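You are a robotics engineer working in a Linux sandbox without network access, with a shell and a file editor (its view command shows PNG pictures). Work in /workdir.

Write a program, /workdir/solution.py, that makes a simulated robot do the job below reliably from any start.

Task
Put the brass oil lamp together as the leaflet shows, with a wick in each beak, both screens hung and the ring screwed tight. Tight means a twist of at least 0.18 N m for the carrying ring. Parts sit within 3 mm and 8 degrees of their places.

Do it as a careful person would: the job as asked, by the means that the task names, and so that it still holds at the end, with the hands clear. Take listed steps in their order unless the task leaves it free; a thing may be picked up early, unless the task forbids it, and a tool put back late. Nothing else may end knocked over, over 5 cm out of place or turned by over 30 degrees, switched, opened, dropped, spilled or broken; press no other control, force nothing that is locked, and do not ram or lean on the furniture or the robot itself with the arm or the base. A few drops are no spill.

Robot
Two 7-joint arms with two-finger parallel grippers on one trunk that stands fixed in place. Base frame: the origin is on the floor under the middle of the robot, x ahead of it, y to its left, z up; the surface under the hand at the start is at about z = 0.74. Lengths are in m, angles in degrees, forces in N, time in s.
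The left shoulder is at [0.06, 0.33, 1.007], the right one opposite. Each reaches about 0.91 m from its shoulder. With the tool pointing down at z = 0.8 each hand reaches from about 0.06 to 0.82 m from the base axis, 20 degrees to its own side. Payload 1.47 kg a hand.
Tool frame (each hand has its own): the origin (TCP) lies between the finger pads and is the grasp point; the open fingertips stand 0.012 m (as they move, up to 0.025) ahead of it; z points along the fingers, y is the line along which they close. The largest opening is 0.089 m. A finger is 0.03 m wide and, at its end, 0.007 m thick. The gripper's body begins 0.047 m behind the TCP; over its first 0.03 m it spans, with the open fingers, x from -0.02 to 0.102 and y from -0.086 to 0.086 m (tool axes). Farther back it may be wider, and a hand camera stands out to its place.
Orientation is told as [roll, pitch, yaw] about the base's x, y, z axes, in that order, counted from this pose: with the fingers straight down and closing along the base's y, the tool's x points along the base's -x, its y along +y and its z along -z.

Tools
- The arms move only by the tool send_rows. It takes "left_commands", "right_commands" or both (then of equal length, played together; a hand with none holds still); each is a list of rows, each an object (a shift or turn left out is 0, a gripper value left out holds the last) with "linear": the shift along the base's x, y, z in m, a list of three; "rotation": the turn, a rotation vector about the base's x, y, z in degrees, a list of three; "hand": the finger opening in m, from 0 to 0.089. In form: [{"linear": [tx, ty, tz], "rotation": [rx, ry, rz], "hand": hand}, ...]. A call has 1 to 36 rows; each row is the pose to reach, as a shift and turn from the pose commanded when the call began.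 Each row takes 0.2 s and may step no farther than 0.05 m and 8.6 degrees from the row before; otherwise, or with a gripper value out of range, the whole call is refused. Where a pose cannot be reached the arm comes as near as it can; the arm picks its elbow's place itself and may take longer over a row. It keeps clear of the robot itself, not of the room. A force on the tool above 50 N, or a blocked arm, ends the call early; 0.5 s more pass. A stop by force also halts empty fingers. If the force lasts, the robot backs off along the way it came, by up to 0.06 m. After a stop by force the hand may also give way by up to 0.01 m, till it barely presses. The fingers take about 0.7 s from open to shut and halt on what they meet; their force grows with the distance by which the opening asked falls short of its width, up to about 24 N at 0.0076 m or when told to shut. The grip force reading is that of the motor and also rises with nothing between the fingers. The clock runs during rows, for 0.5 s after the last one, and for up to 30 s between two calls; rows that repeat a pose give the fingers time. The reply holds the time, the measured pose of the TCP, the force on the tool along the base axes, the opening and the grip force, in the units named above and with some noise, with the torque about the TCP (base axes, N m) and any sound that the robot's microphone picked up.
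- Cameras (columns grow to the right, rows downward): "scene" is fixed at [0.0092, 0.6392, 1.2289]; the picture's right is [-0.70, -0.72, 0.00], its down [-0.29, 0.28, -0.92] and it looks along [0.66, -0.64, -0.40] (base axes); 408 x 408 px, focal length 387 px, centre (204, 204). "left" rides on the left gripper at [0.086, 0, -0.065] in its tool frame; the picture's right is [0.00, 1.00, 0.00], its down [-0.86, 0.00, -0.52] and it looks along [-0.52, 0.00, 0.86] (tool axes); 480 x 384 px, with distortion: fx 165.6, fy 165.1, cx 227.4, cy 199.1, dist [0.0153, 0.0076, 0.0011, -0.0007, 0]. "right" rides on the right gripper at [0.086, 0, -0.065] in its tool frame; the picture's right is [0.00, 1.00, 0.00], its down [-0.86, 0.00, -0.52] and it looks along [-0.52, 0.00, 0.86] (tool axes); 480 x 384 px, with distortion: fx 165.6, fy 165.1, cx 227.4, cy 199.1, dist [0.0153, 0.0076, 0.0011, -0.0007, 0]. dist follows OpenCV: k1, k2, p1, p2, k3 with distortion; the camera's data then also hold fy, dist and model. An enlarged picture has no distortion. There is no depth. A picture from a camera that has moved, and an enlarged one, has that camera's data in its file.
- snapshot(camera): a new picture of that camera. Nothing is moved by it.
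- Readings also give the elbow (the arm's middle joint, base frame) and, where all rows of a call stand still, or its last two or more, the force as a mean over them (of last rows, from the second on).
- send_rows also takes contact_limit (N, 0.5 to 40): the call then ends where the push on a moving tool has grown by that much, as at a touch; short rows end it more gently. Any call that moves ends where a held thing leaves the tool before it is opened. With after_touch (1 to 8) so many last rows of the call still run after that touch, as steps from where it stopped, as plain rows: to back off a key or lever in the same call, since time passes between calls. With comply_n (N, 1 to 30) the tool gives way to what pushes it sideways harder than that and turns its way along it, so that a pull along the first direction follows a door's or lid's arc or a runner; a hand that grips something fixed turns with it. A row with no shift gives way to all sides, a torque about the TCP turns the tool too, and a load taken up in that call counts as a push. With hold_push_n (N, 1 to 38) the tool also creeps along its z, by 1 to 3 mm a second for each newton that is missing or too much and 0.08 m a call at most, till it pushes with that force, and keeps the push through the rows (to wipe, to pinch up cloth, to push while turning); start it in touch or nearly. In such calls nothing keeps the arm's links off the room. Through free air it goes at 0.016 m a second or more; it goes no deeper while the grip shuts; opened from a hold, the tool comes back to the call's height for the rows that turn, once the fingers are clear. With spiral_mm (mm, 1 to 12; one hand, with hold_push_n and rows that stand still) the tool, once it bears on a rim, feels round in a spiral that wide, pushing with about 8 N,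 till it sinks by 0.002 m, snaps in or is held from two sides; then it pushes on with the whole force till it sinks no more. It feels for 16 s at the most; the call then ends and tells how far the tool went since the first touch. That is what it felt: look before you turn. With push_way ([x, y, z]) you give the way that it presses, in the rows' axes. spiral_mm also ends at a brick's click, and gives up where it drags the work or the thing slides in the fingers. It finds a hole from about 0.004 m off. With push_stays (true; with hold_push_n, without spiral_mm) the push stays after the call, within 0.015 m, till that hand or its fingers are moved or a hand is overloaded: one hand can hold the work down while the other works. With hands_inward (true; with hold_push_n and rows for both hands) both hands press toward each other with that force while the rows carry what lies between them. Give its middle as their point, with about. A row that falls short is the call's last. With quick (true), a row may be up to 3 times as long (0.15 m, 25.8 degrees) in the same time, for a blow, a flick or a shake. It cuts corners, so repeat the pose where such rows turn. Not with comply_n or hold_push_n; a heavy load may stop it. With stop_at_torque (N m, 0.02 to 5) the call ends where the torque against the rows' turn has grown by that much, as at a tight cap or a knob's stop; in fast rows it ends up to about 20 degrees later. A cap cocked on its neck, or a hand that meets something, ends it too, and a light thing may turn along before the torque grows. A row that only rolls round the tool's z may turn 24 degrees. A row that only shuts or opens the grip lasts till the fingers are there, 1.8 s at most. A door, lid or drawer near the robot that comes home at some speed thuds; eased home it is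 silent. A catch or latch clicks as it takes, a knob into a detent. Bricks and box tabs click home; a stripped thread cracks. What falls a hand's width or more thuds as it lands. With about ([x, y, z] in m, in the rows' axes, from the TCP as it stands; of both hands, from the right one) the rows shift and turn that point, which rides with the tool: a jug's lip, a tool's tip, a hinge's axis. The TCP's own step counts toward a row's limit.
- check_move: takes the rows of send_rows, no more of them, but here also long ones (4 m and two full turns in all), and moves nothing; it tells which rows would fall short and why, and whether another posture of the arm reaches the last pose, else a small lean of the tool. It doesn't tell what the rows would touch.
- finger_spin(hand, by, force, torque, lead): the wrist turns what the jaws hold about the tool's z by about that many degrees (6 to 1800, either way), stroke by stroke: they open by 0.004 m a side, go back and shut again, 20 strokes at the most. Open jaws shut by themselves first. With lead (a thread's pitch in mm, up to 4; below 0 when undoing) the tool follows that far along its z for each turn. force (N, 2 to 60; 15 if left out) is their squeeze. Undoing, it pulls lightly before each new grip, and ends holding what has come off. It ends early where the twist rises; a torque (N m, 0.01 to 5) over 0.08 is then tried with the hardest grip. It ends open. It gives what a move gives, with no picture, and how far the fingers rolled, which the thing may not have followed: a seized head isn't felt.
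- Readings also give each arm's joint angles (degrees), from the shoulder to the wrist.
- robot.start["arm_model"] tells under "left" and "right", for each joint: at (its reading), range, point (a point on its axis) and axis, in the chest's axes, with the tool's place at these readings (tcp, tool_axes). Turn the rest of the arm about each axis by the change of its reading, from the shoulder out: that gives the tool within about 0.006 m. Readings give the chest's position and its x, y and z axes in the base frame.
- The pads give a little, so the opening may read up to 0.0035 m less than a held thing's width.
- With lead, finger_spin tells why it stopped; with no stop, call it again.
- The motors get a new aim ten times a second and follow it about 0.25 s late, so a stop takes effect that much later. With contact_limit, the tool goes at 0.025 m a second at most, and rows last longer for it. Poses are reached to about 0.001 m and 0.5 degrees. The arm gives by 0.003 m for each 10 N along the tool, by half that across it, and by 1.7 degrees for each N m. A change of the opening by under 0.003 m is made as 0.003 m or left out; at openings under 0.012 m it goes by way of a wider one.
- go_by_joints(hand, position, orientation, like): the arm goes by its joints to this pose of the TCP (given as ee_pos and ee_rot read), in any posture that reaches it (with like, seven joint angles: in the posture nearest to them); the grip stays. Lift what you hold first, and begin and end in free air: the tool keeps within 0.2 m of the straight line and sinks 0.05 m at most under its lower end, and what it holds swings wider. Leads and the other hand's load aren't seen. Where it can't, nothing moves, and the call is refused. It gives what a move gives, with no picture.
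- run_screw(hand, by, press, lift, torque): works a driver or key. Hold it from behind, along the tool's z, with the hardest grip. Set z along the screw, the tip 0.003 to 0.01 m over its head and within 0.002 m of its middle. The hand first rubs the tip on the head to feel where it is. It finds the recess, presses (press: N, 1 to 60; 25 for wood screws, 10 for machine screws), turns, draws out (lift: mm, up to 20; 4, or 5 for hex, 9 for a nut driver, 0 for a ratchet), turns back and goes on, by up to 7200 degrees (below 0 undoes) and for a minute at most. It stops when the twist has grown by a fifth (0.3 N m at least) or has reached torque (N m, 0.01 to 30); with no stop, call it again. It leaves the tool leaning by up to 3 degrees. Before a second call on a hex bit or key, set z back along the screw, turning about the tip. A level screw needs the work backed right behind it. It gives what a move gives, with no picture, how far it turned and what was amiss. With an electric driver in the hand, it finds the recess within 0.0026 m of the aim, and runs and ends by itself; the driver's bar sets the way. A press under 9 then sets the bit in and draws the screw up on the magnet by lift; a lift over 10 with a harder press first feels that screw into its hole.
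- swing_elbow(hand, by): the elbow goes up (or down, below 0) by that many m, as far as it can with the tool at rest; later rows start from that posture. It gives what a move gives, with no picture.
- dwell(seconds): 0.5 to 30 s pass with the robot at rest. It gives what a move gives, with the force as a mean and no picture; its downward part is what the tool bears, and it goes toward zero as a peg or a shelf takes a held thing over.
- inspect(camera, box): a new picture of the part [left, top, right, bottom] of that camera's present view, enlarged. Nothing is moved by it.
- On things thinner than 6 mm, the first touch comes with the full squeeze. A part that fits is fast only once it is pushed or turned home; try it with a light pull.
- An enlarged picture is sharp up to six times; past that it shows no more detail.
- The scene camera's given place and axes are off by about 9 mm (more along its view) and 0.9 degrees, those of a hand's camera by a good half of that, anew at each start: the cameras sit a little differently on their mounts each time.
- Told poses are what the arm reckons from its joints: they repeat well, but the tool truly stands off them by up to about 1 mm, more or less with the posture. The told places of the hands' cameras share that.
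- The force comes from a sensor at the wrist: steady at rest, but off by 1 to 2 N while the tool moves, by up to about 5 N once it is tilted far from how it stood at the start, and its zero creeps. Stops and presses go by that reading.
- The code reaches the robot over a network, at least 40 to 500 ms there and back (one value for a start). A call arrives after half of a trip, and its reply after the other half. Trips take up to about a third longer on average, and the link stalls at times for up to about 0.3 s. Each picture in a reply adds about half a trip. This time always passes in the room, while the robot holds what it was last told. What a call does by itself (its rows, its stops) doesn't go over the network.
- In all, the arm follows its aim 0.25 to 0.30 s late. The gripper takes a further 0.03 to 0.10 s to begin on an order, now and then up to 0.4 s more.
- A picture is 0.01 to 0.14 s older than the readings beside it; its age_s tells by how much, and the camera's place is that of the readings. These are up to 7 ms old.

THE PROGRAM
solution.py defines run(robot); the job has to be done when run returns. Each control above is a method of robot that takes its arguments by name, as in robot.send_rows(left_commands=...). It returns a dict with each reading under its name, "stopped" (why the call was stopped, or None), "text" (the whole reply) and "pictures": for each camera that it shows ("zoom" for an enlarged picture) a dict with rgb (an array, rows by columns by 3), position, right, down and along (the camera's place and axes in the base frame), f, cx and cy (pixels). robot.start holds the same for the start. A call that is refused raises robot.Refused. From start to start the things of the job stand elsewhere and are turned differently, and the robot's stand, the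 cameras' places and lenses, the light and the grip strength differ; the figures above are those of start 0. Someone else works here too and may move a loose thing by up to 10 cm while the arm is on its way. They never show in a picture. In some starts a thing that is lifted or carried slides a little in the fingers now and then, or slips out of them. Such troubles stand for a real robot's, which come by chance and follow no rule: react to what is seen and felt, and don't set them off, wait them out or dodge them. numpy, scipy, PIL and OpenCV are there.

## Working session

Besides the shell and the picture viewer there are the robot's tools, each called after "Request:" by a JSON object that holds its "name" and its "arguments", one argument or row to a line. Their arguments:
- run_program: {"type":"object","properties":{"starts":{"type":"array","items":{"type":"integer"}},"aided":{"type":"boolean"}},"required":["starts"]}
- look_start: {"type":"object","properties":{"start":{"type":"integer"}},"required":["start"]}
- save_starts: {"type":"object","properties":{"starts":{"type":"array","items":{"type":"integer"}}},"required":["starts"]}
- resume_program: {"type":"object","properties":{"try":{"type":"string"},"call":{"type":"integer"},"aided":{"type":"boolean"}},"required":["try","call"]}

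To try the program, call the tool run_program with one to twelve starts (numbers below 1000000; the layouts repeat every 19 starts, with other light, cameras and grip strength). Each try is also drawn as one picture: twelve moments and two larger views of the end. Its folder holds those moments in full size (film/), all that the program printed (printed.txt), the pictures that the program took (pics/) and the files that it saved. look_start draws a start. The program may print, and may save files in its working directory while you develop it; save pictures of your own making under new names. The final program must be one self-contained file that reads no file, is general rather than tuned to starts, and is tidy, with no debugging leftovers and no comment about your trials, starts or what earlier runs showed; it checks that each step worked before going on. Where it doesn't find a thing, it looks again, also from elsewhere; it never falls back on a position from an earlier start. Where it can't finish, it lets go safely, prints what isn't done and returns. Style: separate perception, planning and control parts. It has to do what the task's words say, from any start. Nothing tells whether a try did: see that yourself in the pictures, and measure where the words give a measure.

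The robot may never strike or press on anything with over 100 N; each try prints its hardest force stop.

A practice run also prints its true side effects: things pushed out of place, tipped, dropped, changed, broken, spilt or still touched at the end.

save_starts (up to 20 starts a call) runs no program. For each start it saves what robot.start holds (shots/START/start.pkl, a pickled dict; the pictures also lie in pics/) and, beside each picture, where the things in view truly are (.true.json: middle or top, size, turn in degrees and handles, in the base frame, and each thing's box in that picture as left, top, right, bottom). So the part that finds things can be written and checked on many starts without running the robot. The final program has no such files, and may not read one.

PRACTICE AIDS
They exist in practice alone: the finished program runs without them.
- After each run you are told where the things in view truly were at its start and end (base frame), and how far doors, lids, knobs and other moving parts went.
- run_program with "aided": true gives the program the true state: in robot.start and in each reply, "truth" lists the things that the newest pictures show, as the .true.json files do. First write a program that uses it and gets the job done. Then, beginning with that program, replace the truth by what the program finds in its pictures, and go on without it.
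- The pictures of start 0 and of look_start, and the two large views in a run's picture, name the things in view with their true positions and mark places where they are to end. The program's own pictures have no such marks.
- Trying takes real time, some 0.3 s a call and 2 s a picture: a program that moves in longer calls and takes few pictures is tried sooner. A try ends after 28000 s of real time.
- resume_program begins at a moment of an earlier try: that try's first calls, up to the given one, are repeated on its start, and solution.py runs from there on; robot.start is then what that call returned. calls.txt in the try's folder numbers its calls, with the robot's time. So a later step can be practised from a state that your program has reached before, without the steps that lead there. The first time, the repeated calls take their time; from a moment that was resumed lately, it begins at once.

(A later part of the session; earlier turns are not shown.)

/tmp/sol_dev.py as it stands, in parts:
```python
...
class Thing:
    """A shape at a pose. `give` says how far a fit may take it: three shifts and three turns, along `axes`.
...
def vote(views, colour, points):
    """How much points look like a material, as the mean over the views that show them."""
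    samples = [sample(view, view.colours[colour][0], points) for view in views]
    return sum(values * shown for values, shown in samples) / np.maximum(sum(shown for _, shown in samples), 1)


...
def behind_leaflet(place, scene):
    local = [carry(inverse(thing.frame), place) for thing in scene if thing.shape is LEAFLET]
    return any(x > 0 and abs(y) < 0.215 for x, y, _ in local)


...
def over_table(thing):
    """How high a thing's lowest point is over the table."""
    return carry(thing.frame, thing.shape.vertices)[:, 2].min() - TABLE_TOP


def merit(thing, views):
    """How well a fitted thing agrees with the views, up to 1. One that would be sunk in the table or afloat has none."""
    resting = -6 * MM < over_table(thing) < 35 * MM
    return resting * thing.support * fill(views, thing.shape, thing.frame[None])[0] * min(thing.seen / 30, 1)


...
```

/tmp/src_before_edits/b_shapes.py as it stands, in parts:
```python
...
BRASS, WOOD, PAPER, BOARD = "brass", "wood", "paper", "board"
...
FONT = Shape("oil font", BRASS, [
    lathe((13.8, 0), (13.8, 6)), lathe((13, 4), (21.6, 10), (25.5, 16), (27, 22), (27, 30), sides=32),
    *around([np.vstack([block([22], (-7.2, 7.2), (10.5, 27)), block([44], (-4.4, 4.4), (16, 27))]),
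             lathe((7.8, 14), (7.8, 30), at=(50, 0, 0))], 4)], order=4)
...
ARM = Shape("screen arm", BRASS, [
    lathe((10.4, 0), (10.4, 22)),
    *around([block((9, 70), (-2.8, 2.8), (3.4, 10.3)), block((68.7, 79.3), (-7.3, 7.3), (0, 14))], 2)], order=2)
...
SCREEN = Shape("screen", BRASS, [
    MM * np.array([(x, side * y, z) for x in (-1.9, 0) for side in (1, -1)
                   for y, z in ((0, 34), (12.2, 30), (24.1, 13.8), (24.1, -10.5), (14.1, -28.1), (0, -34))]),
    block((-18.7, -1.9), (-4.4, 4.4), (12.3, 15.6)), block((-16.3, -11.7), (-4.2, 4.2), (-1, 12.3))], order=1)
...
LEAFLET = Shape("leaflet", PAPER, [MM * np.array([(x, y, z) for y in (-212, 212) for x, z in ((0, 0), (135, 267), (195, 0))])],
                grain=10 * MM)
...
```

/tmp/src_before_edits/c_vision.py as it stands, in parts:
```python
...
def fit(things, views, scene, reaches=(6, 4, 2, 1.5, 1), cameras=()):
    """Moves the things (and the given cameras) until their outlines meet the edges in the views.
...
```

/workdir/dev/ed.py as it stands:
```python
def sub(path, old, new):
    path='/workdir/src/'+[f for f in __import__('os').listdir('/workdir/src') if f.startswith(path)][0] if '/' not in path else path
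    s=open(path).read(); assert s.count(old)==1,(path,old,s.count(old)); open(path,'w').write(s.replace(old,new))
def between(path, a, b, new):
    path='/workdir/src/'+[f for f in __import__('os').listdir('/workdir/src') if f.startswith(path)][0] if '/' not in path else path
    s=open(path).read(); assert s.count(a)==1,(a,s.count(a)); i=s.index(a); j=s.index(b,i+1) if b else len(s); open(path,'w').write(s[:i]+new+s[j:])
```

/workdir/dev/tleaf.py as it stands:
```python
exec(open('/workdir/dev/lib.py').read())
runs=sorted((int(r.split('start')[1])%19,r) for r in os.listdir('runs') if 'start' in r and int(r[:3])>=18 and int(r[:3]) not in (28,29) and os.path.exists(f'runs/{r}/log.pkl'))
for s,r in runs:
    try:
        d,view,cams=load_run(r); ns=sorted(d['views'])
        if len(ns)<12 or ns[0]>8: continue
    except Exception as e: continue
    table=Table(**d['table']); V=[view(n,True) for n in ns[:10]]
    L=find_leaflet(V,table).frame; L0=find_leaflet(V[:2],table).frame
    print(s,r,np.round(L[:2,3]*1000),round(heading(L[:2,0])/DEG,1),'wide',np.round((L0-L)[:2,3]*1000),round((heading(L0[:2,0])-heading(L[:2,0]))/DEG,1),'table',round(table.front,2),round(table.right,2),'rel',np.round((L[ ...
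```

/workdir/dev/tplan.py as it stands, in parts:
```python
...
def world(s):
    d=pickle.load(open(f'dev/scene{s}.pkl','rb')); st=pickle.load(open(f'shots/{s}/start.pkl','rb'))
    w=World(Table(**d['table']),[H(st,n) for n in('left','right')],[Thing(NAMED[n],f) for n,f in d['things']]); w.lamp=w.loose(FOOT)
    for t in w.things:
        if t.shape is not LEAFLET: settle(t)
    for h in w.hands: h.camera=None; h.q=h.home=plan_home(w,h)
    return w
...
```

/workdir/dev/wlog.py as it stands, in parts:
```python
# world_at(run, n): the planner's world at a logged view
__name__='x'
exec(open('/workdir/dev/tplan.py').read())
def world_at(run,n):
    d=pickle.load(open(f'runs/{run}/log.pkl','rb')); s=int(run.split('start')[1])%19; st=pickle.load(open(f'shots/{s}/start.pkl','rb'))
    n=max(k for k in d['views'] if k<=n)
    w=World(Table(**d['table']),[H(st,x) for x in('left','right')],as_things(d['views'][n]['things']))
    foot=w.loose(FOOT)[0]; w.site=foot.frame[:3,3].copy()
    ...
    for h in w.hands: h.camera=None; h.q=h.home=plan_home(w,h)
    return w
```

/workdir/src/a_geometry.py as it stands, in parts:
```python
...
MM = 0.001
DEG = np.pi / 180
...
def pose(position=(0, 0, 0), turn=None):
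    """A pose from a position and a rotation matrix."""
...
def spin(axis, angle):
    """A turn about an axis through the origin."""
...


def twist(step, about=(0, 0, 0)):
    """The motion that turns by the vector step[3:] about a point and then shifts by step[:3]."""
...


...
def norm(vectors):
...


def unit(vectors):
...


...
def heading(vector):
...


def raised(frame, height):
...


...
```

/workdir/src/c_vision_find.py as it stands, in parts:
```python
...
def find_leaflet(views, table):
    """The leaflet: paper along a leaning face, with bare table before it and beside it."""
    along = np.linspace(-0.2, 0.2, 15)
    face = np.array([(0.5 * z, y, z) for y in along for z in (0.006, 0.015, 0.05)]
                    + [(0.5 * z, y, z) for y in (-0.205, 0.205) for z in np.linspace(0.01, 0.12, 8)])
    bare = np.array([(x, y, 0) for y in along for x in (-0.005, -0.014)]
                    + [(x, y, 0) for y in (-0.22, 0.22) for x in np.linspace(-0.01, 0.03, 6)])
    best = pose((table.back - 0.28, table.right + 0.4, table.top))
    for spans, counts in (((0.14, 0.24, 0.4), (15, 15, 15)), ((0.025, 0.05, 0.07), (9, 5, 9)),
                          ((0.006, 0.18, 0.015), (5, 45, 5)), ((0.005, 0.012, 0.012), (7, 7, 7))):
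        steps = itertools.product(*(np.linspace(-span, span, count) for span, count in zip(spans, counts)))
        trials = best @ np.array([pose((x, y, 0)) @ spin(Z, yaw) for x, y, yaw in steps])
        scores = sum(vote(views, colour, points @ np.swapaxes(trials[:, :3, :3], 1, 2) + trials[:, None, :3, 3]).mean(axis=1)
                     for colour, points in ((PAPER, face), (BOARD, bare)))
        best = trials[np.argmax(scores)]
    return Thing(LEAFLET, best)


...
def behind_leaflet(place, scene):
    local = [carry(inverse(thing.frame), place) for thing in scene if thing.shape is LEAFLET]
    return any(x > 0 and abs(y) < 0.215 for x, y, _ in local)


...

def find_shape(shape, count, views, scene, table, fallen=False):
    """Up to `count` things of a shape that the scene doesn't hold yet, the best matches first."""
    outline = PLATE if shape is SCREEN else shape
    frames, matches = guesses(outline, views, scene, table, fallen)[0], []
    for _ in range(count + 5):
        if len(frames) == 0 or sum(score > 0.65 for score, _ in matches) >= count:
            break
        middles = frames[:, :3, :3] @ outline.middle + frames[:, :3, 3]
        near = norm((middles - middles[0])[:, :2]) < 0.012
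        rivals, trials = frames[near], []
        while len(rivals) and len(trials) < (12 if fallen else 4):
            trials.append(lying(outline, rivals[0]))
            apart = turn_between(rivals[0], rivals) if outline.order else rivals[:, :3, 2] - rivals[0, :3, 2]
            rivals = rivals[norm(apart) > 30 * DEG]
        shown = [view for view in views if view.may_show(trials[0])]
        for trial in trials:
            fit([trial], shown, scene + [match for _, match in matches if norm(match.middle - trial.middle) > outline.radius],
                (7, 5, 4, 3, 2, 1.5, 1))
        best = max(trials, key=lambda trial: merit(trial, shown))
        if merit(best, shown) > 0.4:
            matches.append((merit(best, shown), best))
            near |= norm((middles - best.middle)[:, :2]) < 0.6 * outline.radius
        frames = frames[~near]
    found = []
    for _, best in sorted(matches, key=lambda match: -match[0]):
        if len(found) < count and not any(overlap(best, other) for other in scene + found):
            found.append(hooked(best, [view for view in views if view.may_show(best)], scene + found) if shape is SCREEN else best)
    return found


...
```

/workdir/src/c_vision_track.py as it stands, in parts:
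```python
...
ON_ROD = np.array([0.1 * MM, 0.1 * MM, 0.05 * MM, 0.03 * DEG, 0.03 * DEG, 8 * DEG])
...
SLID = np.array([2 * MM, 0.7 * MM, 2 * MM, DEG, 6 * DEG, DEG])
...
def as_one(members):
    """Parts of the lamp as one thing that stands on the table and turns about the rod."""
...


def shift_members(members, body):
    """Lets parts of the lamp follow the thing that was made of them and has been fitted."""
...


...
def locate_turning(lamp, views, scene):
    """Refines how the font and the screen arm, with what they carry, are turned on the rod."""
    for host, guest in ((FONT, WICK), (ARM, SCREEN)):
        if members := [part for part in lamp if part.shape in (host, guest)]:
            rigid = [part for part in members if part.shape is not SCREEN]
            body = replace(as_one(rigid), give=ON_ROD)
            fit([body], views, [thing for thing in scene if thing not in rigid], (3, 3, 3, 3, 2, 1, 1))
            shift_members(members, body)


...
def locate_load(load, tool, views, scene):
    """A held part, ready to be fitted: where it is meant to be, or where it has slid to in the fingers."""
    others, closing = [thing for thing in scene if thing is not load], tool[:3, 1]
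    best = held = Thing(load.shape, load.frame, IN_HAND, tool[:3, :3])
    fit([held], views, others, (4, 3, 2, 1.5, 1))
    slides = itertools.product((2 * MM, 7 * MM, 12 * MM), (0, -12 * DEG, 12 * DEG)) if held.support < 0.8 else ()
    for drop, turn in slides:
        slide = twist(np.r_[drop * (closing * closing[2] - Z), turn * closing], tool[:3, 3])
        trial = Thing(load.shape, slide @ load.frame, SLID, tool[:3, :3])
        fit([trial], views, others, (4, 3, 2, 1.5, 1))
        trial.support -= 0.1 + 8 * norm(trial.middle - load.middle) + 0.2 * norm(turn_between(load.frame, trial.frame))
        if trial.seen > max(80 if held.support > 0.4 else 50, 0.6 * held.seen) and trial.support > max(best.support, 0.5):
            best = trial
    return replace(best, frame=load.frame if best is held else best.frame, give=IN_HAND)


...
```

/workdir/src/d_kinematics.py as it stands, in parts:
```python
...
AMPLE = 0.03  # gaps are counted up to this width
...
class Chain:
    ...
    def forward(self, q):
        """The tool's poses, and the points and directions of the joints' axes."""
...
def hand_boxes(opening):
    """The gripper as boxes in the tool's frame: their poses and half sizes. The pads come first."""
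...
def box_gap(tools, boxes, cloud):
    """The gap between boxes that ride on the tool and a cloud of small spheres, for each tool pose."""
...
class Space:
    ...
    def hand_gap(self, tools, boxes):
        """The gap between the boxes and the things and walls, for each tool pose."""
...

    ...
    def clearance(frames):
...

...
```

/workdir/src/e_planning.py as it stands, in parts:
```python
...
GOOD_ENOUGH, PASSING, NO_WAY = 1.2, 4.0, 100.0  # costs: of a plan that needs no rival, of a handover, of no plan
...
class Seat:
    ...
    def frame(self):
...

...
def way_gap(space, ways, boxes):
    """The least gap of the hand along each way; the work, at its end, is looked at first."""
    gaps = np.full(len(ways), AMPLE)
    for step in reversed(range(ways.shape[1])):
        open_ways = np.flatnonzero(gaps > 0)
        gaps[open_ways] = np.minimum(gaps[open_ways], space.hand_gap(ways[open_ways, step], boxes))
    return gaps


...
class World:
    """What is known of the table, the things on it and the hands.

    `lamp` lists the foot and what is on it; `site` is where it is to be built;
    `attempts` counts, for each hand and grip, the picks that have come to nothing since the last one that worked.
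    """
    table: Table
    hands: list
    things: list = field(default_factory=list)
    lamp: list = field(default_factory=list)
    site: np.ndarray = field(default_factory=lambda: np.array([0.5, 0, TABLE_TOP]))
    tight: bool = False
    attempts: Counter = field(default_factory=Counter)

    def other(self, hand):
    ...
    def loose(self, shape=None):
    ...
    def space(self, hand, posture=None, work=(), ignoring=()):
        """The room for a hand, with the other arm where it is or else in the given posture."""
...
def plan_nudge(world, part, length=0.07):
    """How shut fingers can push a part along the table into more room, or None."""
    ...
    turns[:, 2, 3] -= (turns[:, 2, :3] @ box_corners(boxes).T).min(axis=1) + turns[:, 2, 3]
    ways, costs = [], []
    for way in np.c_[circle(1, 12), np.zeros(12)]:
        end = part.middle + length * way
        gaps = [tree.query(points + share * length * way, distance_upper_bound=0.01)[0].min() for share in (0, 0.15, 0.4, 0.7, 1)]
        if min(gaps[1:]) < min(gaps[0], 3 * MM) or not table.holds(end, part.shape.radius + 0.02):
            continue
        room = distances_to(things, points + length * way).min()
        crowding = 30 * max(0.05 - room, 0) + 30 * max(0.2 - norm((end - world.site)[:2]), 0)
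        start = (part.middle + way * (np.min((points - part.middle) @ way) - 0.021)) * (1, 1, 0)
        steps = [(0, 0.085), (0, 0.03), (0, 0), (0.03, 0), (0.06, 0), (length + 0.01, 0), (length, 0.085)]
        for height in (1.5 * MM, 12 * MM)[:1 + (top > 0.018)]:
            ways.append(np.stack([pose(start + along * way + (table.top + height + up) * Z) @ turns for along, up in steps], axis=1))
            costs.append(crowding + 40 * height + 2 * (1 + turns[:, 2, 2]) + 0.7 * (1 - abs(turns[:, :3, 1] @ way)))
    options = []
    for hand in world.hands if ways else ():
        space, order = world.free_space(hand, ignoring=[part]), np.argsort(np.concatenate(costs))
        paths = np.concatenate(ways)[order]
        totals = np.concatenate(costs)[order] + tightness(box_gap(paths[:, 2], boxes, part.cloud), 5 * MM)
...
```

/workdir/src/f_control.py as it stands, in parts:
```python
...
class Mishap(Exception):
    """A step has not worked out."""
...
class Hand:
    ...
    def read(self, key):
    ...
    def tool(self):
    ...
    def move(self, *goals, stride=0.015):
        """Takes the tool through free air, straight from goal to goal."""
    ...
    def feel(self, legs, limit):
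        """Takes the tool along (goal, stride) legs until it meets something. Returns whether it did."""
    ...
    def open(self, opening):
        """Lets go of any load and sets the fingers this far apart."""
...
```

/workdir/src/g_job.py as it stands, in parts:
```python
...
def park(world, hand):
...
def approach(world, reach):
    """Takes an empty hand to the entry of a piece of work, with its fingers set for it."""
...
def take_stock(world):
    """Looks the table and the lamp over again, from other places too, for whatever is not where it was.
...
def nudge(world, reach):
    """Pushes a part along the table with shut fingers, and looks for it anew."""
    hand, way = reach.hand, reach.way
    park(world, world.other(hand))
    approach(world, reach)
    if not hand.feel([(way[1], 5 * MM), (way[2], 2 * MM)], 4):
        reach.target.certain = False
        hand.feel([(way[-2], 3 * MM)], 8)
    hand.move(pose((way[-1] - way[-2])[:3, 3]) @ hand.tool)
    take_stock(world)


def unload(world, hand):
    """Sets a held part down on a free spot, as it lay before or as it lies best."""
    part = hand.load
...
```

```bash
cd /workdir; cat src/d_kinematics.py
```

```text
# ======================================================================================
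# Planning: the arms' kinematics and the robot's shape
# ======================================================================================

AMPLE = 0.03  # gaps are counted up to this width
FULL_OPENING = 0.089


class Chain:
    """Kinematics of one arm. Joint angles come in stacks, one posture a row."""

    def __init__(self, model, chest):
        self.zero = np.radians(model["at"])
        self.low, self.high = np.radians(model["range"]).T
        self.points = carry(chest, model["point"])
        self.axes = unit(np.array(model["axis"], float) @ chest[:3, :3].T)
        tool_axes = Rotation.from_matrix(np.array(model["tool_axes"]).T).as_matrix()
        self.tool = chest @ pose(model["tcp"], tool_axes)
        self.skews = np.cross(np.eye(3), self.axes[:, None])
        self.shoulder = self.points[0]
        self.sense, self.roll_sense = np.sign(self.axes[0, 2]), np.sign(self.axes[6] @ self.tool[:3, 2])

    def forward(self, q):
        """The tool's poses, and the points and directions of the joints' axes."""
        change = (np.atleast_2d(q) - self.zero)[..., None, None]
        turns = np.eye(3) + np.sin(change) * self.skews + (1 - np.cos(change)) * (self.skews @ self.skews)
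        count = len(turns)
        points, axes = np.empty((2, count, 7, 3))
        turn, place, previous = np.tile(np.eye(3), (count, 1, 1)), self.points[0], self.points[0]
        for i in range(7):
            place = place + turn @ (self.points[i] - previous)
            points[:, i], axes[:, i], previous = place, turn @ self.axes[i], self.points[i]
            turn = turn @ turns[:, i]
        tools = np.tile(np.eye(4), (count, 1, 1))
        tools[:, :3, :3] = turn @ self.tool[:3, :3]
        tools[:, :3, 3] = place + turn @ (self.tool[:3, 3] - previous)
        return tools, points, axes

    def track(self, q, goals, rounds=3):
        """Least joint motion towards the goals, as the robot follows rows. Also tells which arrived."""
        q = np.array(np.atleast_2d(q), float)
        for done in range(rounds + 1):
            tools, points, axes = self.forward(q)
            error = np.hstack([goals[:, :3, 3] - tools[:, :3, 3], 0.3 * turn_between(tools, goals)])
            if done == rounds or norm(error).max() < 0.1 * MM:
                break
            rates = np.concatenate([np.cross(axes, tools[:, None, :3, 3] - points), 0.3 * axes], axis=2)
            gram = np.swapaxes(rates, 1, 2) @ rates + 2e-5 * np.eye(6)
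            step = (rates @ np.linalg.solve(gram, error[..., None]))[..., 0]
            q += step * np.minimum(1, 0.45 / np.maximum(abs(step).max(axis=1, keepdims=True), 1e-9))
        return q, norm(error) < 0.5 * MM

    def postures(self, goals):
        """Elbow-up postures that reach the goals, with the index of the goal that each reaches."""
        goals = np.asarray(goals)
        swivels = np.radians([(0, 10), (40, 30), (-40, 30), (40, -30), (-40, -30), (75, 45), (-75, 45)])
        index = np.repeat(np.arange(len(goals)), len(swivels))
        goals, (swivel, lean) = goals[index], np.tile(swivels, (len(goals), 1)).T
        wrist = goals[:, :3, 3] - 0.25 * goals[:, :3, 2] - self.shoulder
        q = np.tile(np.radians([0, 0, 0, 100, 0, 70, 0]), (len(goals), 1))
        q[:, 0] = self.sense * np.arctan2(wrist[:, 1], wrist[:, 0]) + swivel
        q[:, 1], q[:, 2] = lean, -swivel
        for _ in range(2):
            tools, _, axes = self.forward(q)
            q[:, 6] += np.sum(turn_between(tools, goals) * axes[:, 6], axis=1)
        q, arrived = self.track(q, goals, rounds=16)
        q[:, 6] = wrap(q[:, 6])
        keep = arrived & (self.slack(q) > 0)
        return q[keep], index[keep]

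    def slack(self, q):
        """How far postures are from the joints' ends, a stretched elbow and a straight or folded wrist."""
        low = np.maximum(self.low + 5 * DEG, np.radians([-180, -100, -180, 36, -135, 6, -180]))
        high = np.minimum(self.high - 5 * DEG, np.radians([180, 100, 180, 169, 135, 168, 180]))
        return np.minimum(q - low, high - q).min(axis=-1)

    def spheres(self, q):
        """Spheres (x, y, z, radius) that cover the arm from its shoulder to its flange."""
        tools, points, axes = self.forward(q)
        shoulder, upper, elbow, wrist, hub = (points[:, i] for i in (0, 2, 3, 4, 6))
        forearm = wrist - 0.17 * axes[:, 4] * np.sign(np.sum(axes[:, 4] * (wrist - elbow), axis=1))[:, None]
        flange = tools[:, :3, 3] - 0.17 * tools[:, :3, 2]
        spheres = []
        for a, b, radii in ((shoulder, upper, (0.105, 0.095, 0.07, 0.07)), (elbow, forearm, (0.092, 0.088, 0.07)),
                            (forearm, wrist, (0.055, 0.055, 0.06, 0.068)), (wrist, hub, (0.068, 0.052, 0.052)),
                            (hub, flange, (0.052, 0.047, 0.047))):
            for i, radius in enumerate(radii):
                spheres.append(np.c_[a + (b - a) * i / (len(radii) - 1), np.full(len(a), radius)])
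        return tools, np.stack(spheres, axis=1)

    def column(self):
        return np.array([[*(self.shoulder - drop * Z), 0.07] for drop in (0.08, 0.14, 0.2, 0.26)])


def fingertip(opening):
    """How far the fingertips stand ahead of the tool's origin."""
    return np.sqrt(0.055 ** 2 - (opening / 2 - 0.009) ** 2) - 0.0302


def hand_boxes(opening):
    """The gripper as boxes in the tool's frame: their poses and half sizes. The pads come first."""
    half, tip = opening / 2 / MM, fingertip(opening) / MM
    finger = [(16, half, half + 7, tip - 41, tip), (9, half + 7, half + 14, tip - 45, tip - 6),
              (14, half + 2, half + 24, tip - 62, tip - 41), (8, half + 18, half + 47, tip - 98, tip - 54),
              (14, 13 + max(half - 11, 0) / 2, half + 14, -50, tip - 50)]
    spans = [((-x, x), sorted((side * y0, side * y1)), (z0, z1)) for x, y0, y1, z0, z1 in finger for side in (1, -1)]
    spans += [((-23, 23), (-51, 51), (-62, -47)), ((-28, 28), (-51, 51), (-90, -62)),
              ((-36, 36), (-50, 50), (-150, -90)), ((-56, -28), (-17, 17), (-116, -79))]
    spans = np.array(spans) * MM
    poses = [pose(middle) for middle in spans.mean(axis=2)]
    poses += [pose((0.088, 0, -0.079)) @ spin(Y, -31 * DEG), pose((0.056, 0, -0.103)) @ spin(Y, -33 * DEG)]
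    halves = np.vstack([np.diff(spans)[..., 0] / 2, (0.015, 0.015, 0.015), (0.028, 0.007, 0.005)])
    return np.array(poses), halves


HAND_SPHERES = np.array([(0, 0, -0.115, 0.065), (0, 0.04, -0.06, 0.05), (0, -0.04, -0.06, 0.05), (0, 0.035, -0.005, 0.035),
                         (0, -0.035, -0.005, 0.035), (0.088, 0, -0.079, 0.028), (0.055, 0, -0.1, 0.025)])


def hand_spheres(tools):
    centres = np.einsum("nij,kj->nki", tools[:, :3, :3], HAND_SPHERES[:, :3]) + tools[:, None, :3, 3]
    return np.concatenate([centres, np.tile(HAND_SPHERES[:, 3:], (len(tools), 1, 1))], axis=2)


@cache
def hand_shape(opening_mm):
    return Shape("hand", None, box_corners(hand_boxes(opening_mm * MM)).reshape(-1, 8, 3), grain=4 * MM)


def box_corners(boxes):
    poses, halves = boxes
    return ((CORNERS * halves[:, None]) @ np.swapaxes(poses[:, :3, :3], 1, 2) + poses[:, None, :3, 3]).reshape(-1, 3)


def box_gap(tools, boxes, cloud):
    """The gap between boxes that ride on the tool and a cloud of small spheres, for each tool pose."""
    poses, halves = boxes
    corners = box_corners(boxes)
    low, high = np.float32([corners.min(axis=0) - AMPLE, corners.max(axis=0) + AMPLE])[..., None]
    turns = np.float32(np.concatenate(poses[:, :3, :3], axis=1).T)
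    shifts, halves = np.float32([np.einsum("bi,bij->bj", poses[:, :3, 3], poses[:, :3, :3]), halves])[..., None]
    middles, span = tools[:, :3, 3], norm(corners).max() + AMPLE
    gaps = np.full(len(tools), AMPLE)
    if len(tools) == 0 or len(cloud) == 0:
        return gaps
    cloud = cloud[np.all((cloud[:, :3] > middles.min(axis=0) - span) & (cloud[:, :3] < middles.max(axis=0) + span), axis=1)]
    points = cloud[:, :3].T.astype(np.float32)
    for i, tool in enumerate(tools.astype(np.float32)):
        local = tool[:3, :3].T @ (points - tool[:3, 3:])
        inside = np.flatnonzero(np.all((local > low) & (local < high), axis=0))
        if len(inside):
            beyond = np.maximum(abs((turns @ local[:, inside]).reshape(len(poses), 3, -1) - shifts) - halves, 0)
            gaps[i] = min(AMPLE, (np.sqrt((beyond ** 2).sum(axis=1).min(axis=0)) - cloud[inside, 3]).min())
    return gaps


class Space:
    """The room as one arm meets it: the table, the walls, the other arm's links and two clouds of things.

    `work` is what the hand is meant to come close to; gaps to it count threefold.
    """

    def __init__(self, chain, table, other_arm, things, work):
        self.chain, self.table, self.other_arm, self.things, self.work = chain, table, other_arm, things, work
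        self.tree = cKDTree(np.vstack([things, work])[::11, :3])

    def wall_gap(self, points):
        return np.minimum(points[..., 1] - self.table.right, self.table.back - points[..., 0]) - 0.012

    def floor_gap(self, tools, boxes):
        """How high the boxes stay over the table, for each tool pose."""
        return (tools[:, 2, :3] @ box_corners(boxes).T).min(axis=1) + tools[:, 2, 3] - self.table.top

    def hand_gap(self, tools, boxes):
        """The gap between the boxes and the things and walls, for each tool pose."""
        walls = self.wall_gap(box_corners(boxes) @ np.swapaxes(tools[:, :3, :3], 1, 2) + tools[:, None, :3, 3])
        return np.min([walls.min(axis=1), box_gap(tools, boxes, self.things), 3 * box_gap(tools, boxes, self.work)], axis=0)

    def arm_gap(self, q):
        """The gap between the arm's links and everything else, the robot included, for each posture."""
        tools, links = self.chain.spheres(q)
        hand = hand_spheres(tools)
        own = np.concatenate([links[:, :4], np.tile(self.chain.column(), (len(links), 1, 1))], axis=1)
        room = np.minimum(self.wall_gap(links), links[..., 2] - self.table.top) - links[..., 3]
        things = self.tree.query(links[:, 2:, :3], eps=0.03, distance_upper_bound=0.14)[0] - links[:, 2:, 3] - 0.008
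        gaps = [room.min(axis=1), things.min(axis=1),
                sphere_gap(hand, self.other_arm) - 0.02, sphere_gap(links, self.other_arm) - 0.02,
                sphere_gap(links, self.other_arm[:3]) - 0.07,  # the robot keeps wide of the other shoulder
                sphere_gap(np.concatenate([hand, links[:, 10:]], axis=1), own) + 0.02,
                sphere_gap(hand[:, 5:], links[:, 5:10]) + 0.01]
        return np.minimum(np.min(gaps, axis=0), AMPLE)


def sphere_gap(a, b):
    """The least gap between two sets of spheres, for each set of the stack a."""
    return (norm(a[:, :, None, :3] - b[..., None, :, :3]) - a[..., 3:] - b[..., None, :, 3]).min(axis=(1, 2))


def joint_way(a, b, stride=2.5 * DEG):
    """Postures along the straight way in joint space; the outer joints move the hand less."""
    count = int(np.max(abs(b - a) * (1, 1, 0.8, 0.8, 0.5, 0.5, 0.3)) / stride) + 2
    return np.linspace(a, b, count)


def effort(a, b):
    return norm((b - a) * (1, 1, 0.8, 0.8, 0.5, 0.5, 0.35))


def plan_travel(space, start, goal, boxes):
    """Postures that lead from start to goal by straight joint moves through free space, or None."""
    chain = space.chain
    ends = np.array([start, goal])
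    tools = chain.forward(ends)[0]

    def clearance(frames):
        return np.minimum(space.hand_gap(frames, boxes), space.floor_gap(frames, boxes))

    hand_ends, arm_ends = clearance(tools), space.arm_gap(ends)

    def free(a, b):
        way = joint_way(a, b)
        way_tools = chain.forward(way)[0]
        apart = norm(way_tools[:, None, :3, 3] - tools[:, :3, 3])
        need = np.minimum((hand_ends - 0.002 + 0.25 * apart).min(axis=1), 0.025)
        return (np.all(space.arm_gap(way) > min(arm_ends.min() - 0.004, 0.005))
                and np.all(clearance(way_tools) > need))

    if free(start, goal):
        return [goal]
    seeds = np.array([start, goal, (2 * start + goal) / 3, (start + 2 * goal) / 3])
    seed_tools = chain.forward(seeds)[0]
    nodes, random = [start, goal], np.random.default_rng(0)
    for height in (0.12, 0.2, 0.28, 0.36):
        for pull in (0, 0.12):
            lifted = seed_tools.copy()
            lifted[:, 2, 3] = np.maximum(lifted[:, 2, 3], space.table.top + height)
            lifted[:, :3, 3] -= pull * unit((lifted[:, :3, 3] - chain.shoulder) * (1, 1, 0))
            nodes.extend(chain.track(seeds, lifted, rounds=8)[0])
    upright = np.radians([0, -10, 0, 100, 0, 85, 0]) + seeds * (1, 0, 1, 0, 0, 0, 1)
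    nodes.extend(upright)
    nodes.extend(upright[random.integers(4, size=40)] + random.normal(size=(40, 7)) * 0.35)
    nodes = np.array(nodes)
    usable = (chain.slack(nodes) > -3 * DEG) & (space.arm_gap(nodes) > 0.005)
    usable &= clearance(chain.forward(nodes)[0]) > 0.02
    nodes = np.vstack([ends, nodes[2:][usable[2:]]])
    costs, proven = effort(nodes[:, None], nodes) + 0.25, set()
    for _ in range(150):
        route = cheapest_route(costs)
        if route is None:
            return None
        for leg in zip(route, route[1:]):
            if leg not in proven and not free(*nodes[list(leg)]):
                costs[leg] = costs[leg[::-1]] = np.inf
                break
            proven.add(leg)
        else:
            return list(nodes[route[1:]])
    return None


def cheapest_route(costs):
    """The cheapest sequence of nodes from node 0 to node 1, or None."""
    before = shortest_path(costs, indices=0, return_predecessors=True)[1]
    route = [1]
    while route[0] > 0:
        route.insert(0, int(before[route[0]]))
    return route if route[0] == 0 else None
```

```bash
cd /workdir; export OMP_NUM_THREADS=1 OPENBLAS_NUM_THREADS=1; cat dev/tplan.py | head -30; cat > /tmp/a.py <<'EOF'
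exec(open('/workdir/dev/wlog.py').read())
w=world_at('030_start56',483)
for t in w.things: print(t.shape.name,np.round(t.middle*1000),round(heading(t.frame[:2,0])/DEG),t in w.lamp)
p=w.loose(SCREEN)[0]
r=plan_nudge(w,p); print(r.hand.name,r.cost); print(r.way[:,:3,3]*1000); print(r.way[0][:3,:3]); print(np.degrees(r.posture))
b=hand_boxes(0.)
for z in (0,.005,.01,.015,.02,.03,.04,.055,.07,.085):
    T=raised(r.way[0],-z)[None]
    print(z,[(t.shape.name,round(box_gap(T,b,t.cloud)[0]*1000,1)) for t in w.things if box_gap(T,b,t.cloud)[0]<.02])
EOF
python3 /tmp/a.py; ls runs/030_start56/film | head -20
```

```text
exec(open('/workdir/dev/lib.py').read())
class H:
    def __init__(s,st,n):
        s.name=n; s.side=1 if n=='left' else -1; s.chain=Chain(st['arm_model'][n],pose(st['chest position'])); s.opening=.089; s.load=None
        s.home=s.q=s.chain.postures([tool_pose([.3,s.side*.36,1.12],[0,0,180])])[0][0]
def world(s):
    d=pickle.load(open(f'dev/scene{s}.pkl','rb')); st=pickle.load(open(f'shots/{s}/start.pkl','rb'))
    w=World(Table(**d['table']),[H(st,n) for n in('left','right')],[Thing(NAMED[n],f) for n,f in d['things']]); w.lamp=w.loose(FOOT)
    for t in w.things:
        if t.shape is not LEAFLET: settle(t)
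    for h in w.hands: h.camera=None; h.q=h.home=plan_home(w,h)
    return w
def do(w,p,seat):
    part=p.target; shape=part.shape; h=p.hand; h.load=part; q=plan_place(h,w.free_space(h,w.lamp),shape,seat,p.grip); out=f'{h.name[0]}{GRIPS[shape].index(p.grip)}/{p.cost:.1f}'
    if not q or q.cost>PASSING:
        o=w.other(h); sp=w.free_space(o,w.lamp,[part]); on=[plan_place(o,sp,shape,seat,g) for g in GRIPS[shape]]
        m=plan_meeting(w,h,part,p.grip,on)
        if m: q=[x for x in on if x and x.grip is m[1].grip][0]; out+=f'>{GRIPS[shape].index(q.grip)}/{m[0].cost:.1f}'
    h.load=None
    if not q: return out+'/NOPLACE'
    if seat.host: part.frame=seat.frame; w.lamp.append(part)
    else: part.frame=q.way[-1]@inverse(q.grip.tool); settle(part)
    return out+f'/{q.cost:.1f}'
def sim(s,w=None):
    w=w or world(s); t0=time.time(); w.site,aside=choose_site(w); out=f'{s} site {w.site[:2]} aside {[a.shape.name for a in aside]}'
    for h in w.hands: h.q=h.home=plan_home(w,h)
    for a in aside: p=plan_aside(w,a); out+=' '+(do(w,*p) if p else 'NONE')
    if norm(w.site-w.lamp[0].frame[:3,3])>.002:
        p,lift=plan_shift(w); out+=f' shift {p and (p.hand.name[0],round(float(p.cost),1))} {lift:.3f}'; w.lamp[0].frame=pose(w.site)
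    out+=' |'
wick stand [ 423. -401.  753.] 90 False
screen rest [ 631. -324.  772.] 93 False
foot [427. -40. 845.] 2 True
drip dish [427. -40. 828.] -6 True
oil font [428. -40. 873.] 40 True
cover [427. -40. 901.] -6 True
baluster [427. -40. 799.] 9 True
carrying ring [ 479. -592.  748.] -31 False
bead [427. -40. 848.] 24 True
wick holder [395.  -2. 893.] 10 True
wick holder [460. -78. 893.] 10 True
wick holder [390. -72. 893.] 40 True
wick holder [466.  -8. 893.] 71 True
leaflet [ 874. -447.  874.] 1 False
screen arm [428. -40. 925.] -49 True
screen [ 434. -119.  747.] -35 False
screen [478. -98. 912.] -49 True
left 4.178613940863825
[[ 386.5  -103.01  855.07]
 [ 386.5  -103.01  800.07]
 [ 386.5  -103.01  770.07]
 [ 412.48 -118.01  770.07]
 [ 438.47 -133.01  770.07]
 [ 455.79 -143.01  770.07]
 [ 447.13 -138.01  855.07]]
[[-0.45 -0.87  0.21]
 [-0.78  0.5   0.37]
 [-0.42 -0.   -0.91]]
[ 64.3   30.4   -3.58  94.74 -20.79  69.62 -49.15]
0 [('drip dish', np.float64(7.1)), ('oil font', np.float64(9.8)), ('wick holder', np.float64(15.3))]
0.005 [('drip dish', np.float64(2.6)), ('oil font', np.float64(11.8)), ('wick holder', np.float64(17.3))]
0.01 [('drip dish', np.float64(-0.6)), ('oil font', np.float64(13.9)), ('wick holder', np.float64(19.3))]
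0.015 [('drip dish', np.float64(-0.6)), ('oil font', np.float64(16.3)), ('wick holder', np.float64(19.8))]
0.02 [('drip dish', np.float64(-0.6)), ('oil font', np.float64(18.7)), ('wick holder', np.float64(19.4))]
0.03 [('drip dish', np.float64(-0.6)), ('oil font', np.float64(18.7)), ('wick holder', np.float64(12.7))]
0.04 [('drip dish', np.float64(2.6)), ('oil font', np.float64(19.5)), ('wick holder', np.float64(6.7))]
0.055 [('drip dish', np.float64(9.0)), ('oil font', np.float64(7.4)), ('wick holder', np.float64(4.2)), ('screen', np.float64(15.7))]
0.07 [('foot', np.float64(17.3)), ('drip dish', np.float64(17.1)), ('oil font', np.float64(2.4)), ('wick holder', np.float64(5.9)), ('screen', np.float64(7.4))]
0.085 [('foot', np.float64(3.7)), ('drip dish', np.float64(14.7)), ('oil font', np.float64(5.1)), ('wick holder', np.float64(10.2)), ('screen', np.float64(6.4))]
00_0s.png
01_44s.png
02_115s.png
03_174s.png
04_274s.png
05_380s.png
06_590s.png
07_816s.png
08_1005s.png
09_1174s.png
10_1447s.png
11_1677s.png
```

```bash
cd /workdir; export OMP_NUM_THREADS=1 OPENBLAS_NUM_THREADS=1; cp -r src /tmp/src_030; cat > /tmp/e.py <<'EOF'
exec(open('/workdir/dev/ed.py').read())
sub('c_vision_find', """    best = pose((table.back - 0.28, table.right + 0.4, table.top))
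    for spans, counts in (((0.14, 0.24, 0.4), (15, 15, 15)), ((0.025, 0.05, 0.07), (9, 5, 9)),
                          ((0.006, 0.18, 0.015), (5, 45, 5)), ((0.005, 0.012, 0.012), (7, 7, 7))):
        steps = itertools.product(*(np.linspace(-span, span, count) for span, count in zip(spans, counts)))
        trials = best @ np.array([pose((x, y, 0)) @ spin(Z, yaw) for x, y, yaw in steps])
        scores = sum(vote(views, colour, points @ np.swapaxes(trials[:, :3, :3], 1, 2) + trials[:, None, :3, 3]).mean(axis=1)
                     for colour, points in ((PAPER, face), (BOARD, bare)))
        best = trials[np.argmax(scores)]
    return Thing(LEAFLET, best)
""", """    best = pose((table.back - 0.28, table.right + 0.4, table.top))[None]
    for spans, counts, kept in (((0.12, 0.24, 0.36), (25, 13, 19), 12), ((0.008, 0.04, 0.025), (5, 9, 5), 6),
                                ((0.004, 0.12, 0.012), (3, 31, 3), 3), ((0.004, 0.012, 0.012), (5, 7, 5), 1)):
        steps = itertools.product(*(np.linspace(-span, span, count) for span, count in zip(spans, counts)))
        trials = np.concatenate(best[:, None] @ np.array([pose((x, y, 0)) @ spin(Z, yaw) for x, y, yaw in steps]))
        scores = sum(vote(views, colour, points @ np.swapaxes(trials[:, :3, :3], 1, 2) + trials[:, None, :3, 3]).mean(axis=1)
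                     for colour, points in ((PAPER, face), (BOARD, bare)))
        best = trials[np.argsort(-scores)[:kept]]
    return Thing(LEAFLET, best[0])
""")
EOF
python3 /tmp/e.py; time python3 dev/tleaf.py | cut -c1-90
```

```text
0 018_start0 [ 864. -292.] -0.7 wide [  -3. -172.] -2.2 table 0.39 -0.69 rel [474. 400.]
0 025_start0 [ 864. -292.] -0.9 wide [  -1. -176.] -1.4 table 0.39 -0.69 rel [474. 400.]
1 018_start1 [ 732. -302.] -0.0 wide [0. 4.] -0.7 table 0.29 -0.75 rel [442. 446.]
1 026_start1 [ 730. -298.] -0.5 wide [ 2. -4.] 0.3 table 0.29 -0.75 rel [444. 450.]
1 027_start20 [ 732. -300.] -0.7 wide [ 2. -0.] 0.0 table 0.29 -0.76 rel [442. 464.]
2 018_start2 [ 759. -420.] 6.2 wide [2. 0.] -0.4 table 0.35 -0.64 rel [413. 224.]
3 018_start3 [ 792. -350.] -3.0 wide [4. 0.] 0.7 table 0.35 -0.74 rel [442. 394.]
4 021_start4 [ 781. -405.] 10.1 wide [-16. 111.] -0.0 table 0.33 -0.66 rel [447. 255.]
4 026_start4 [ 780. -406.] 10.2 wide [-16. 113.] -0.9 table 0.34 -0.66 rel [442. 254.]
4 027_start23 [ 778. -409.] 9.9 wide [-26.  -9.] -8.5 table 0.34 -0.65 rel [436. 239.]
4 030_start23 [ 778. -409.] 9.9 wide [-24.   1.] -10.7 table 0.34 -0.65 rel [436. 239.]
4 030_start42 [ 780. -409.] 10.1 wide [-18. 113.] -0.0 table 0.34 -0.67 rel [438. 263.]
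5 021_start5 [ 633. -194.] 0.2 wide [0. 4.] -0.3 table 0.19 -0.56 rel [439. 366.]
6 022_start6 [ 774. -392.] -2.1 wide [-5. -3.] -3.4 table 0.29 -0.76 rel [480. 368.]
6 026_start6 [ 774. -392.] -2.1 wide [ -2. -82.] -0.5 table 0.29 -0.76 rel [480. 368.]
6 027_start25 [ 775. -394.] -2.3 wide [ 1. -4.] -0.7 table 0.3 -0.77 rel [477. 374.]
6 030_start25 [ 776. -394.] -2.8 wide [0. 0.] -0.5 table 0.3 -0.77 rel [478. 374.]
7 021_start7 [ 780. -290.] 7.2 wide [1. 3.] -0.3 table 0.34 -0.62 rel [438. 326.]
8 022_start8 [ 845. -400.] -10.7 wide [ 1. -4.] 0.1 table 0.39 -0.7 rel [455. 304.]
9 021_start9 [ 727. -403.] -5.3 wide [ 0. -0.] -0.9 table 0.29 -0.75 rel [433. 349.]
9 026_start9 [ 727. -403.] -5.3 wide [-0.  1.] -0.5 table 0.29 -0.75 rel [433. 349.]
9 027_start28 [ 727. -403.] -5.8 wide [-0. -0.] -0.7 table 0.29 -0.77 rel [437. 365.]
10 022_start10 [ 699. -362.] 0.5 wide [ 2. -4.] 0.0 table 0.25 -0.66 rel [453. 294.]
11 023_start11 [ 787. -326.] -14.4 wide [-20. -86.] 1.2 table 0.34 -0.71 rel [449. 386.]
12 023_start12 [ 702. -450.] 7.0 wide [ 2. -1.] -0.5 table 0.25 -0.7 rel [456. 246.]
12 027_start31 [ 704. -447.] 6.5 wide [ 3. -5.] -0.0 table 0.25 -0.71 rel [458. 265.]
13 023_start13 [ 809. -352.] -3.0 wide [ 1. -0.] -0.1 table 0.33 -0.65 rel [475. 300.]
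14 023_start14 [ 860. -236.] -1.4 wide [-2. -8.] 2.5 table 0.38 -0.66 rel [478. 420.]
15 024_start15 [ 670. -350.] 1.4 wide [0. 0.] -0.7 table 0.25 -0.7 rel [424. 350.]
16 024_start16 [ 828. -330.] 0.7 wide [ 1. 84.] 0.5 table 0.34 -0.7 rel [486. 370.]
17 025_start17 [ 826. -432.] 0.3 wide [ 2. -4.] -0.4 table 0.34 -0.75 rel [484. 320.]
18 022_start18 [ 774. -450.] 0.7 wide [-0. -2.] 0.0 table 0.35 -0.74 rel [424. 286.]
18 027_start37 [ 772. -448.] 1.1 wide [2. 0.] -0.4 table 0.35 -0.75 rel [422. 300.]
18 030_start56 [ 776. -450.] 1.4 wide [ 2. -0.] -0.5 table 0.35 -0.76 rel [430. 306.]
real	1m7.158s
user	1m6.482s
sys	0m2.665s
```

```bash
cd /workdir; export OMP_NUM_THREADS=1 OPENBLAS_NUM_THREADS=1; grep -n "merit(" src/*.py dev/wrap.py | cut -c1-170; cat > /tmp/e.py <<'EOF'
exec(open('/workdir/dev/ed.py').read())
# floating things and early stop
sub('c_vision_find', '''def find_shape(shape, count, views, scene, table, fallen=False):''', '''def afloat(thing, scene):
    """Whether a thing would hang over the table with nothing near to rest on."""
    props = [other for other in scene if other.shape.colour != PAPER]
    return over_table(thing) > 0.01 and all(norm(other.middle - thing.middle) > other.shape.radius + thing.shape.radius for other in props)


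def find_shape(shape, count, views, scene, table, fallen=False):''')
sub('c_vision_find', "sum(score > 0.65 for score, _ in matches) >= count", "sum(score > 0.75 for score, _ in matches) >= count")
sub('c_vision_find', "        if merit(best, shown) > 0.4:\n", "        if merit(best, shown) > 0.4 and not afloat(best, scene) and not behind_leaflet(best.middle, scene):\n")
sub('c_vision_find', "return any(x > 0 and abs(y) < 0.215 for x, y, _ in local)", "return any(x > 0 and abs(y) < 0.225 for x, y, _ in local)")
# turned hosts
sub('c_vision_track', """            body = replace(as_one(rigid), give=ON_ROD)
            fit([body], views, [thing for thing in scene if thing not in rigid], (3, 3, 3, 3, 2, 1, 1))
            shift_members(members, body)
""", """            best, others = replace(as_one(rigid), give=ON_ROD), [thing for thing in scene if thing not in rigid]
            start = best.frame
            fit([best], views, others, (3, 3, 3, 3, 2, 1, 1))
            least = max(best.support + 0.15, 0.6)
            for turn in np.r_[-42:43:6] if best.support < 0.7 and best.seen > 20 else ():
                trial = replace(best, frame=start @ spin(Z, turn * DEG))
                fit([trial], views, others, (4, 3, 2, 1, 1))
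                if trial.support > least and trial.seen > 0.5 * best.seen:
                    best, least = trial, trial.support
            shift_members(members, best)
""")
sub('c_vision_track', """    slides = itertools.product((2 * MM, 7 * MM, 12 * MM), (0, -12 * DEG, 12 * DEG)) if held.support < 0.8 else ()
    for drop, turn in slides:
        slide = twist(np.r_[drop * (closing * closing[2] - Z), turn * closing], tool[:3, 3])
        trial = Thing(load.shape, slide @ load.frame, SLID, tool[:3, :3])
""", """    slides = [twist(np.r_[drop * MM * (closing * closing[2] - Z), turn * DEG * closing], tool[:3, 3]) @ load.frame
              for drop in (2, 7, 12) for turn in (0, -12, 12)]
    spins = [load.frame @ spin(Z, turn * DEG) for turn in np.r_[-25:26:5] if turn and load.shape in (FONT, ARM)]
    for frame in slides + spins if held.support < 0.8 else ():
        trial = Thing(load.shape, frame, SLID, tool[:3, :3])
""")
sub('c_vision_track', "or where it has slid to in the fingers.", "or where it has slid or turned to in the fingers.")
# dense ways
sub('e_planning', """    gaps = np.full(len(ways), AMPLE)
    for step in reversed(range(ways.shape[1])):
        open_ways = np.flatnonzero(gaps > 0)
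        gaps[open_ways] = np.minimum(gaps[open_ways], space.hand_gap(ways[open_ways, step], boxes))
    return gaps
""", """    gaps, corners = np.full(len(ways), AMPLE), list(np.swapaxes(ways, 0, 1))
    between = [np.linspace(a, b, int(norm((b - a)[:, :3, 3]).max(initial=0) / 0.018) + 2)[1:-1] for a, b in zip(corners, corners[1:])]
    for tools in itertools.chain(corners[::-1], *between):
        open_ways = np.flatnonzero(gaps > 0)
        gaps[open_ways] = np.minimum(gaps[open_ways], space.hand_gap(tools[open_ways], boxes))
    return gaps
""")
sub('e_planning', '"""The least gap of the hand along each way; the work, at its end, is looked at first."""', '"""The least gap of the hand along each way, on which it doesn\'t turn. The work, at its end, is looked at first."""')
# via nodes stay before the robot
sub('d_kinematics', """    usable &= clearance(chain.forward(nodes)[0]) > 0.02
""", """    stops = chain.forward(nodes)[0]
    usable &= (clearance(stops) > 0.02) & (stops[:, 0, 3] > 0.18) & (stops[:, 2, 3] < chain.shoulder[2] + 0.3)
""")
# failed nudges
sub('e_planning', "        crowding = 30 * max(0.05 - room, 0) + 30 * max(0.2 - norm((end - world.site)[:2]), 0)\n",
 "        crowding = 30 * max(0.05 - room, 0) + 30 * max(0.2 - norm((end - world.site)[:2]), 0)\n        crowding += PASSING * world.attempts[tuple(way.round(1))]\n")
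sub('e_planning', """    `attempts` counts, for each hand and grip, the picks that have come to nothing since the last one that worked.
""", """    `attempts` counts what has been tried since a part was last put anywhere: picks by hand and grip, pushes by their way.
""")
sub('g_job', """    hand, way = reach.hand, reach.way
    park(world, world.other(hand))
    approach(world, reach)
    if not hand.feel([(way[1], 5 * MM), (way[2], 2 * MM)], 4):
        reach.target.certain = False
        hand.feel([(way[-2], 3 * MM)], 8)
    hand.move(pose((way[-1] - way[-2])[:3, 3]) @ hand.tool)
    take_stock(world)
""", """    hand, way = reach.hand, reach.way
    world.attempts[tuple(unit((way[3] - way[2])[:3, 3]).round(1))] += 1
    park(world, world.other(hand))
    approach(world, reach)
    if hand.feel([(way[1], 5 * MM), (way[2], 2 * MM)], 4):
        hand.move(way[0])
        raise Mishap(f"the hand met something beside the {reach.target.shape.name}")
    reach.target.certain = False
    hand.feel([(way[-2], 3 * MM)], 8)
    hand.move(pose((way[-1] - way[-2])[:3, 3]) @ hand.tool)
    take_stock(world)
""")
EOF
python3 /tmp/e.py; sed -n 30,60p dev/tplan.py; cat dev/tslide.py
```

```text
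src/c_vision_find.py:199:def merit(thing, views):
src/c_vision_find.py:223:        best = max(trials, key=lambda trial: merit(trial, shown))
src/c_vision_find.py:224:        if merit(best, shown) > 0.4:
src/c_vision_find.py:225:            matches.append((merit(best, shown), best))
src/c_vision_find.py:244:    return fallen if merit(fallen, views) > merit(eased, views) + (0.15 if alike > 0.93 else 0.05) else usual
dev/wrap.py:68:    _say(f"REST#{len(_LOG)} {shape.name} n{len(views)}", f and f"{f.middle * 1000} t{np.degrees(np.arccos(np.clip(f.frame[2, 2], -1, 1))):.0f} m{merit(f, v
dev/wrap.py:69:    _say("   rivals", [(fallen, round(merit(t, views), 2), round(np.degrees(np.arccos(np.clip(t.frame[2, 2], -1, 1))))) for fallen in (False, True) for t i
    out+=' |'
    for _ in range(18):
        shape=next_shape(w)
        if not shape: break
        parts=w.loose(shape); seats=free_seats(w,shape); p=plan_fetch(w,parts,seats); tag=shape.name.split()[-1][:3]
        if not p: p=plan_clearing(w,parts,seats); tag+=f'!CLEAR({p and p[0].target.shape.name})'
        if not p: parts[0].frame=seats[0].frame; w.lamp.append(parts[0]); out+=f' {tag}:NONE'
        else: out+=f' {tag}:'+do(w,*p)
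    print(out,f't={time.time()-t0:.0f}',flush=True)
if __name__=='__main__':
    for s in map(int,sys.argv[1:]): sim(s)
# tslide.py RUNS : replays the search for slides and compares with the truth
__name__='x'; exec(open('/workdir/dev/held.py').read())
for run in sys.argv[1:]:
    d,view,_=load_run(run)
    for k,r in enumerate(d['log']):
        if r['kind']!='locate' or r['part'] in r['lamp']: continue
        p=as_things(r['after'])[r['part']]; v=d['views'][r['views'][0]]; sc=as_things(v['things']); tool=v['tool']
        load=min([x for x in sc if x.shape is p.shape],key=lambda x:norm(x.middle-p.middle)); t=truth_of(v,p.shape,p.middle)
        if not t: continue
        V=[view(n) for n in r['views']]; others=[x for x in sc if x is not load]; closing=tool[:3,1]
        held = Thing(load.shape, load.frame, IN_HAND, tool[:3, :3]); fit([held], V, others, (4, 3, 2, 1.5, 1))
        e0=norm(held.middle-t['centre'])*1000
        if held.support>=.8 and e0<3.5: continue
        out=[]
        for drop, turn in itertools.product((2 * MM, 7 * MM, 12 * MM), (0, -12 * DEG, 12 * DEG)):
            slide = twist(np.r_[drop * (closing * closing[2] - Z), turn * closing], tool[:3, 3])
            trial = Thing(load.shape, slide @ load.frame, SLID, tool[:3, :3]); fit([trial], V, others, (4, 3, 2, 1.5, 1))
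            pen=0.1 + 8 * norm(trial.middle - load.middle) + 0.2 * norm(turn_between(load.frame, trial.frame))
            out.append((round(float(trial.support-pen),2),round(float(trial.support),2),trial.seen,round(float(norm(trial.middle-t['centre'])*1000),1)))
        b=max([o for o in out if o[2]>.6*held.seen] or out)
        if b[0]>held.support or e0>3.5: print(run,k,p.shape.name.split()[-1],'held',round(held.support,2),held.seen,'err',round(e0,1),'| best',b,'| nearest',min(out,key=lambda o:o[3]),flush=True)
```

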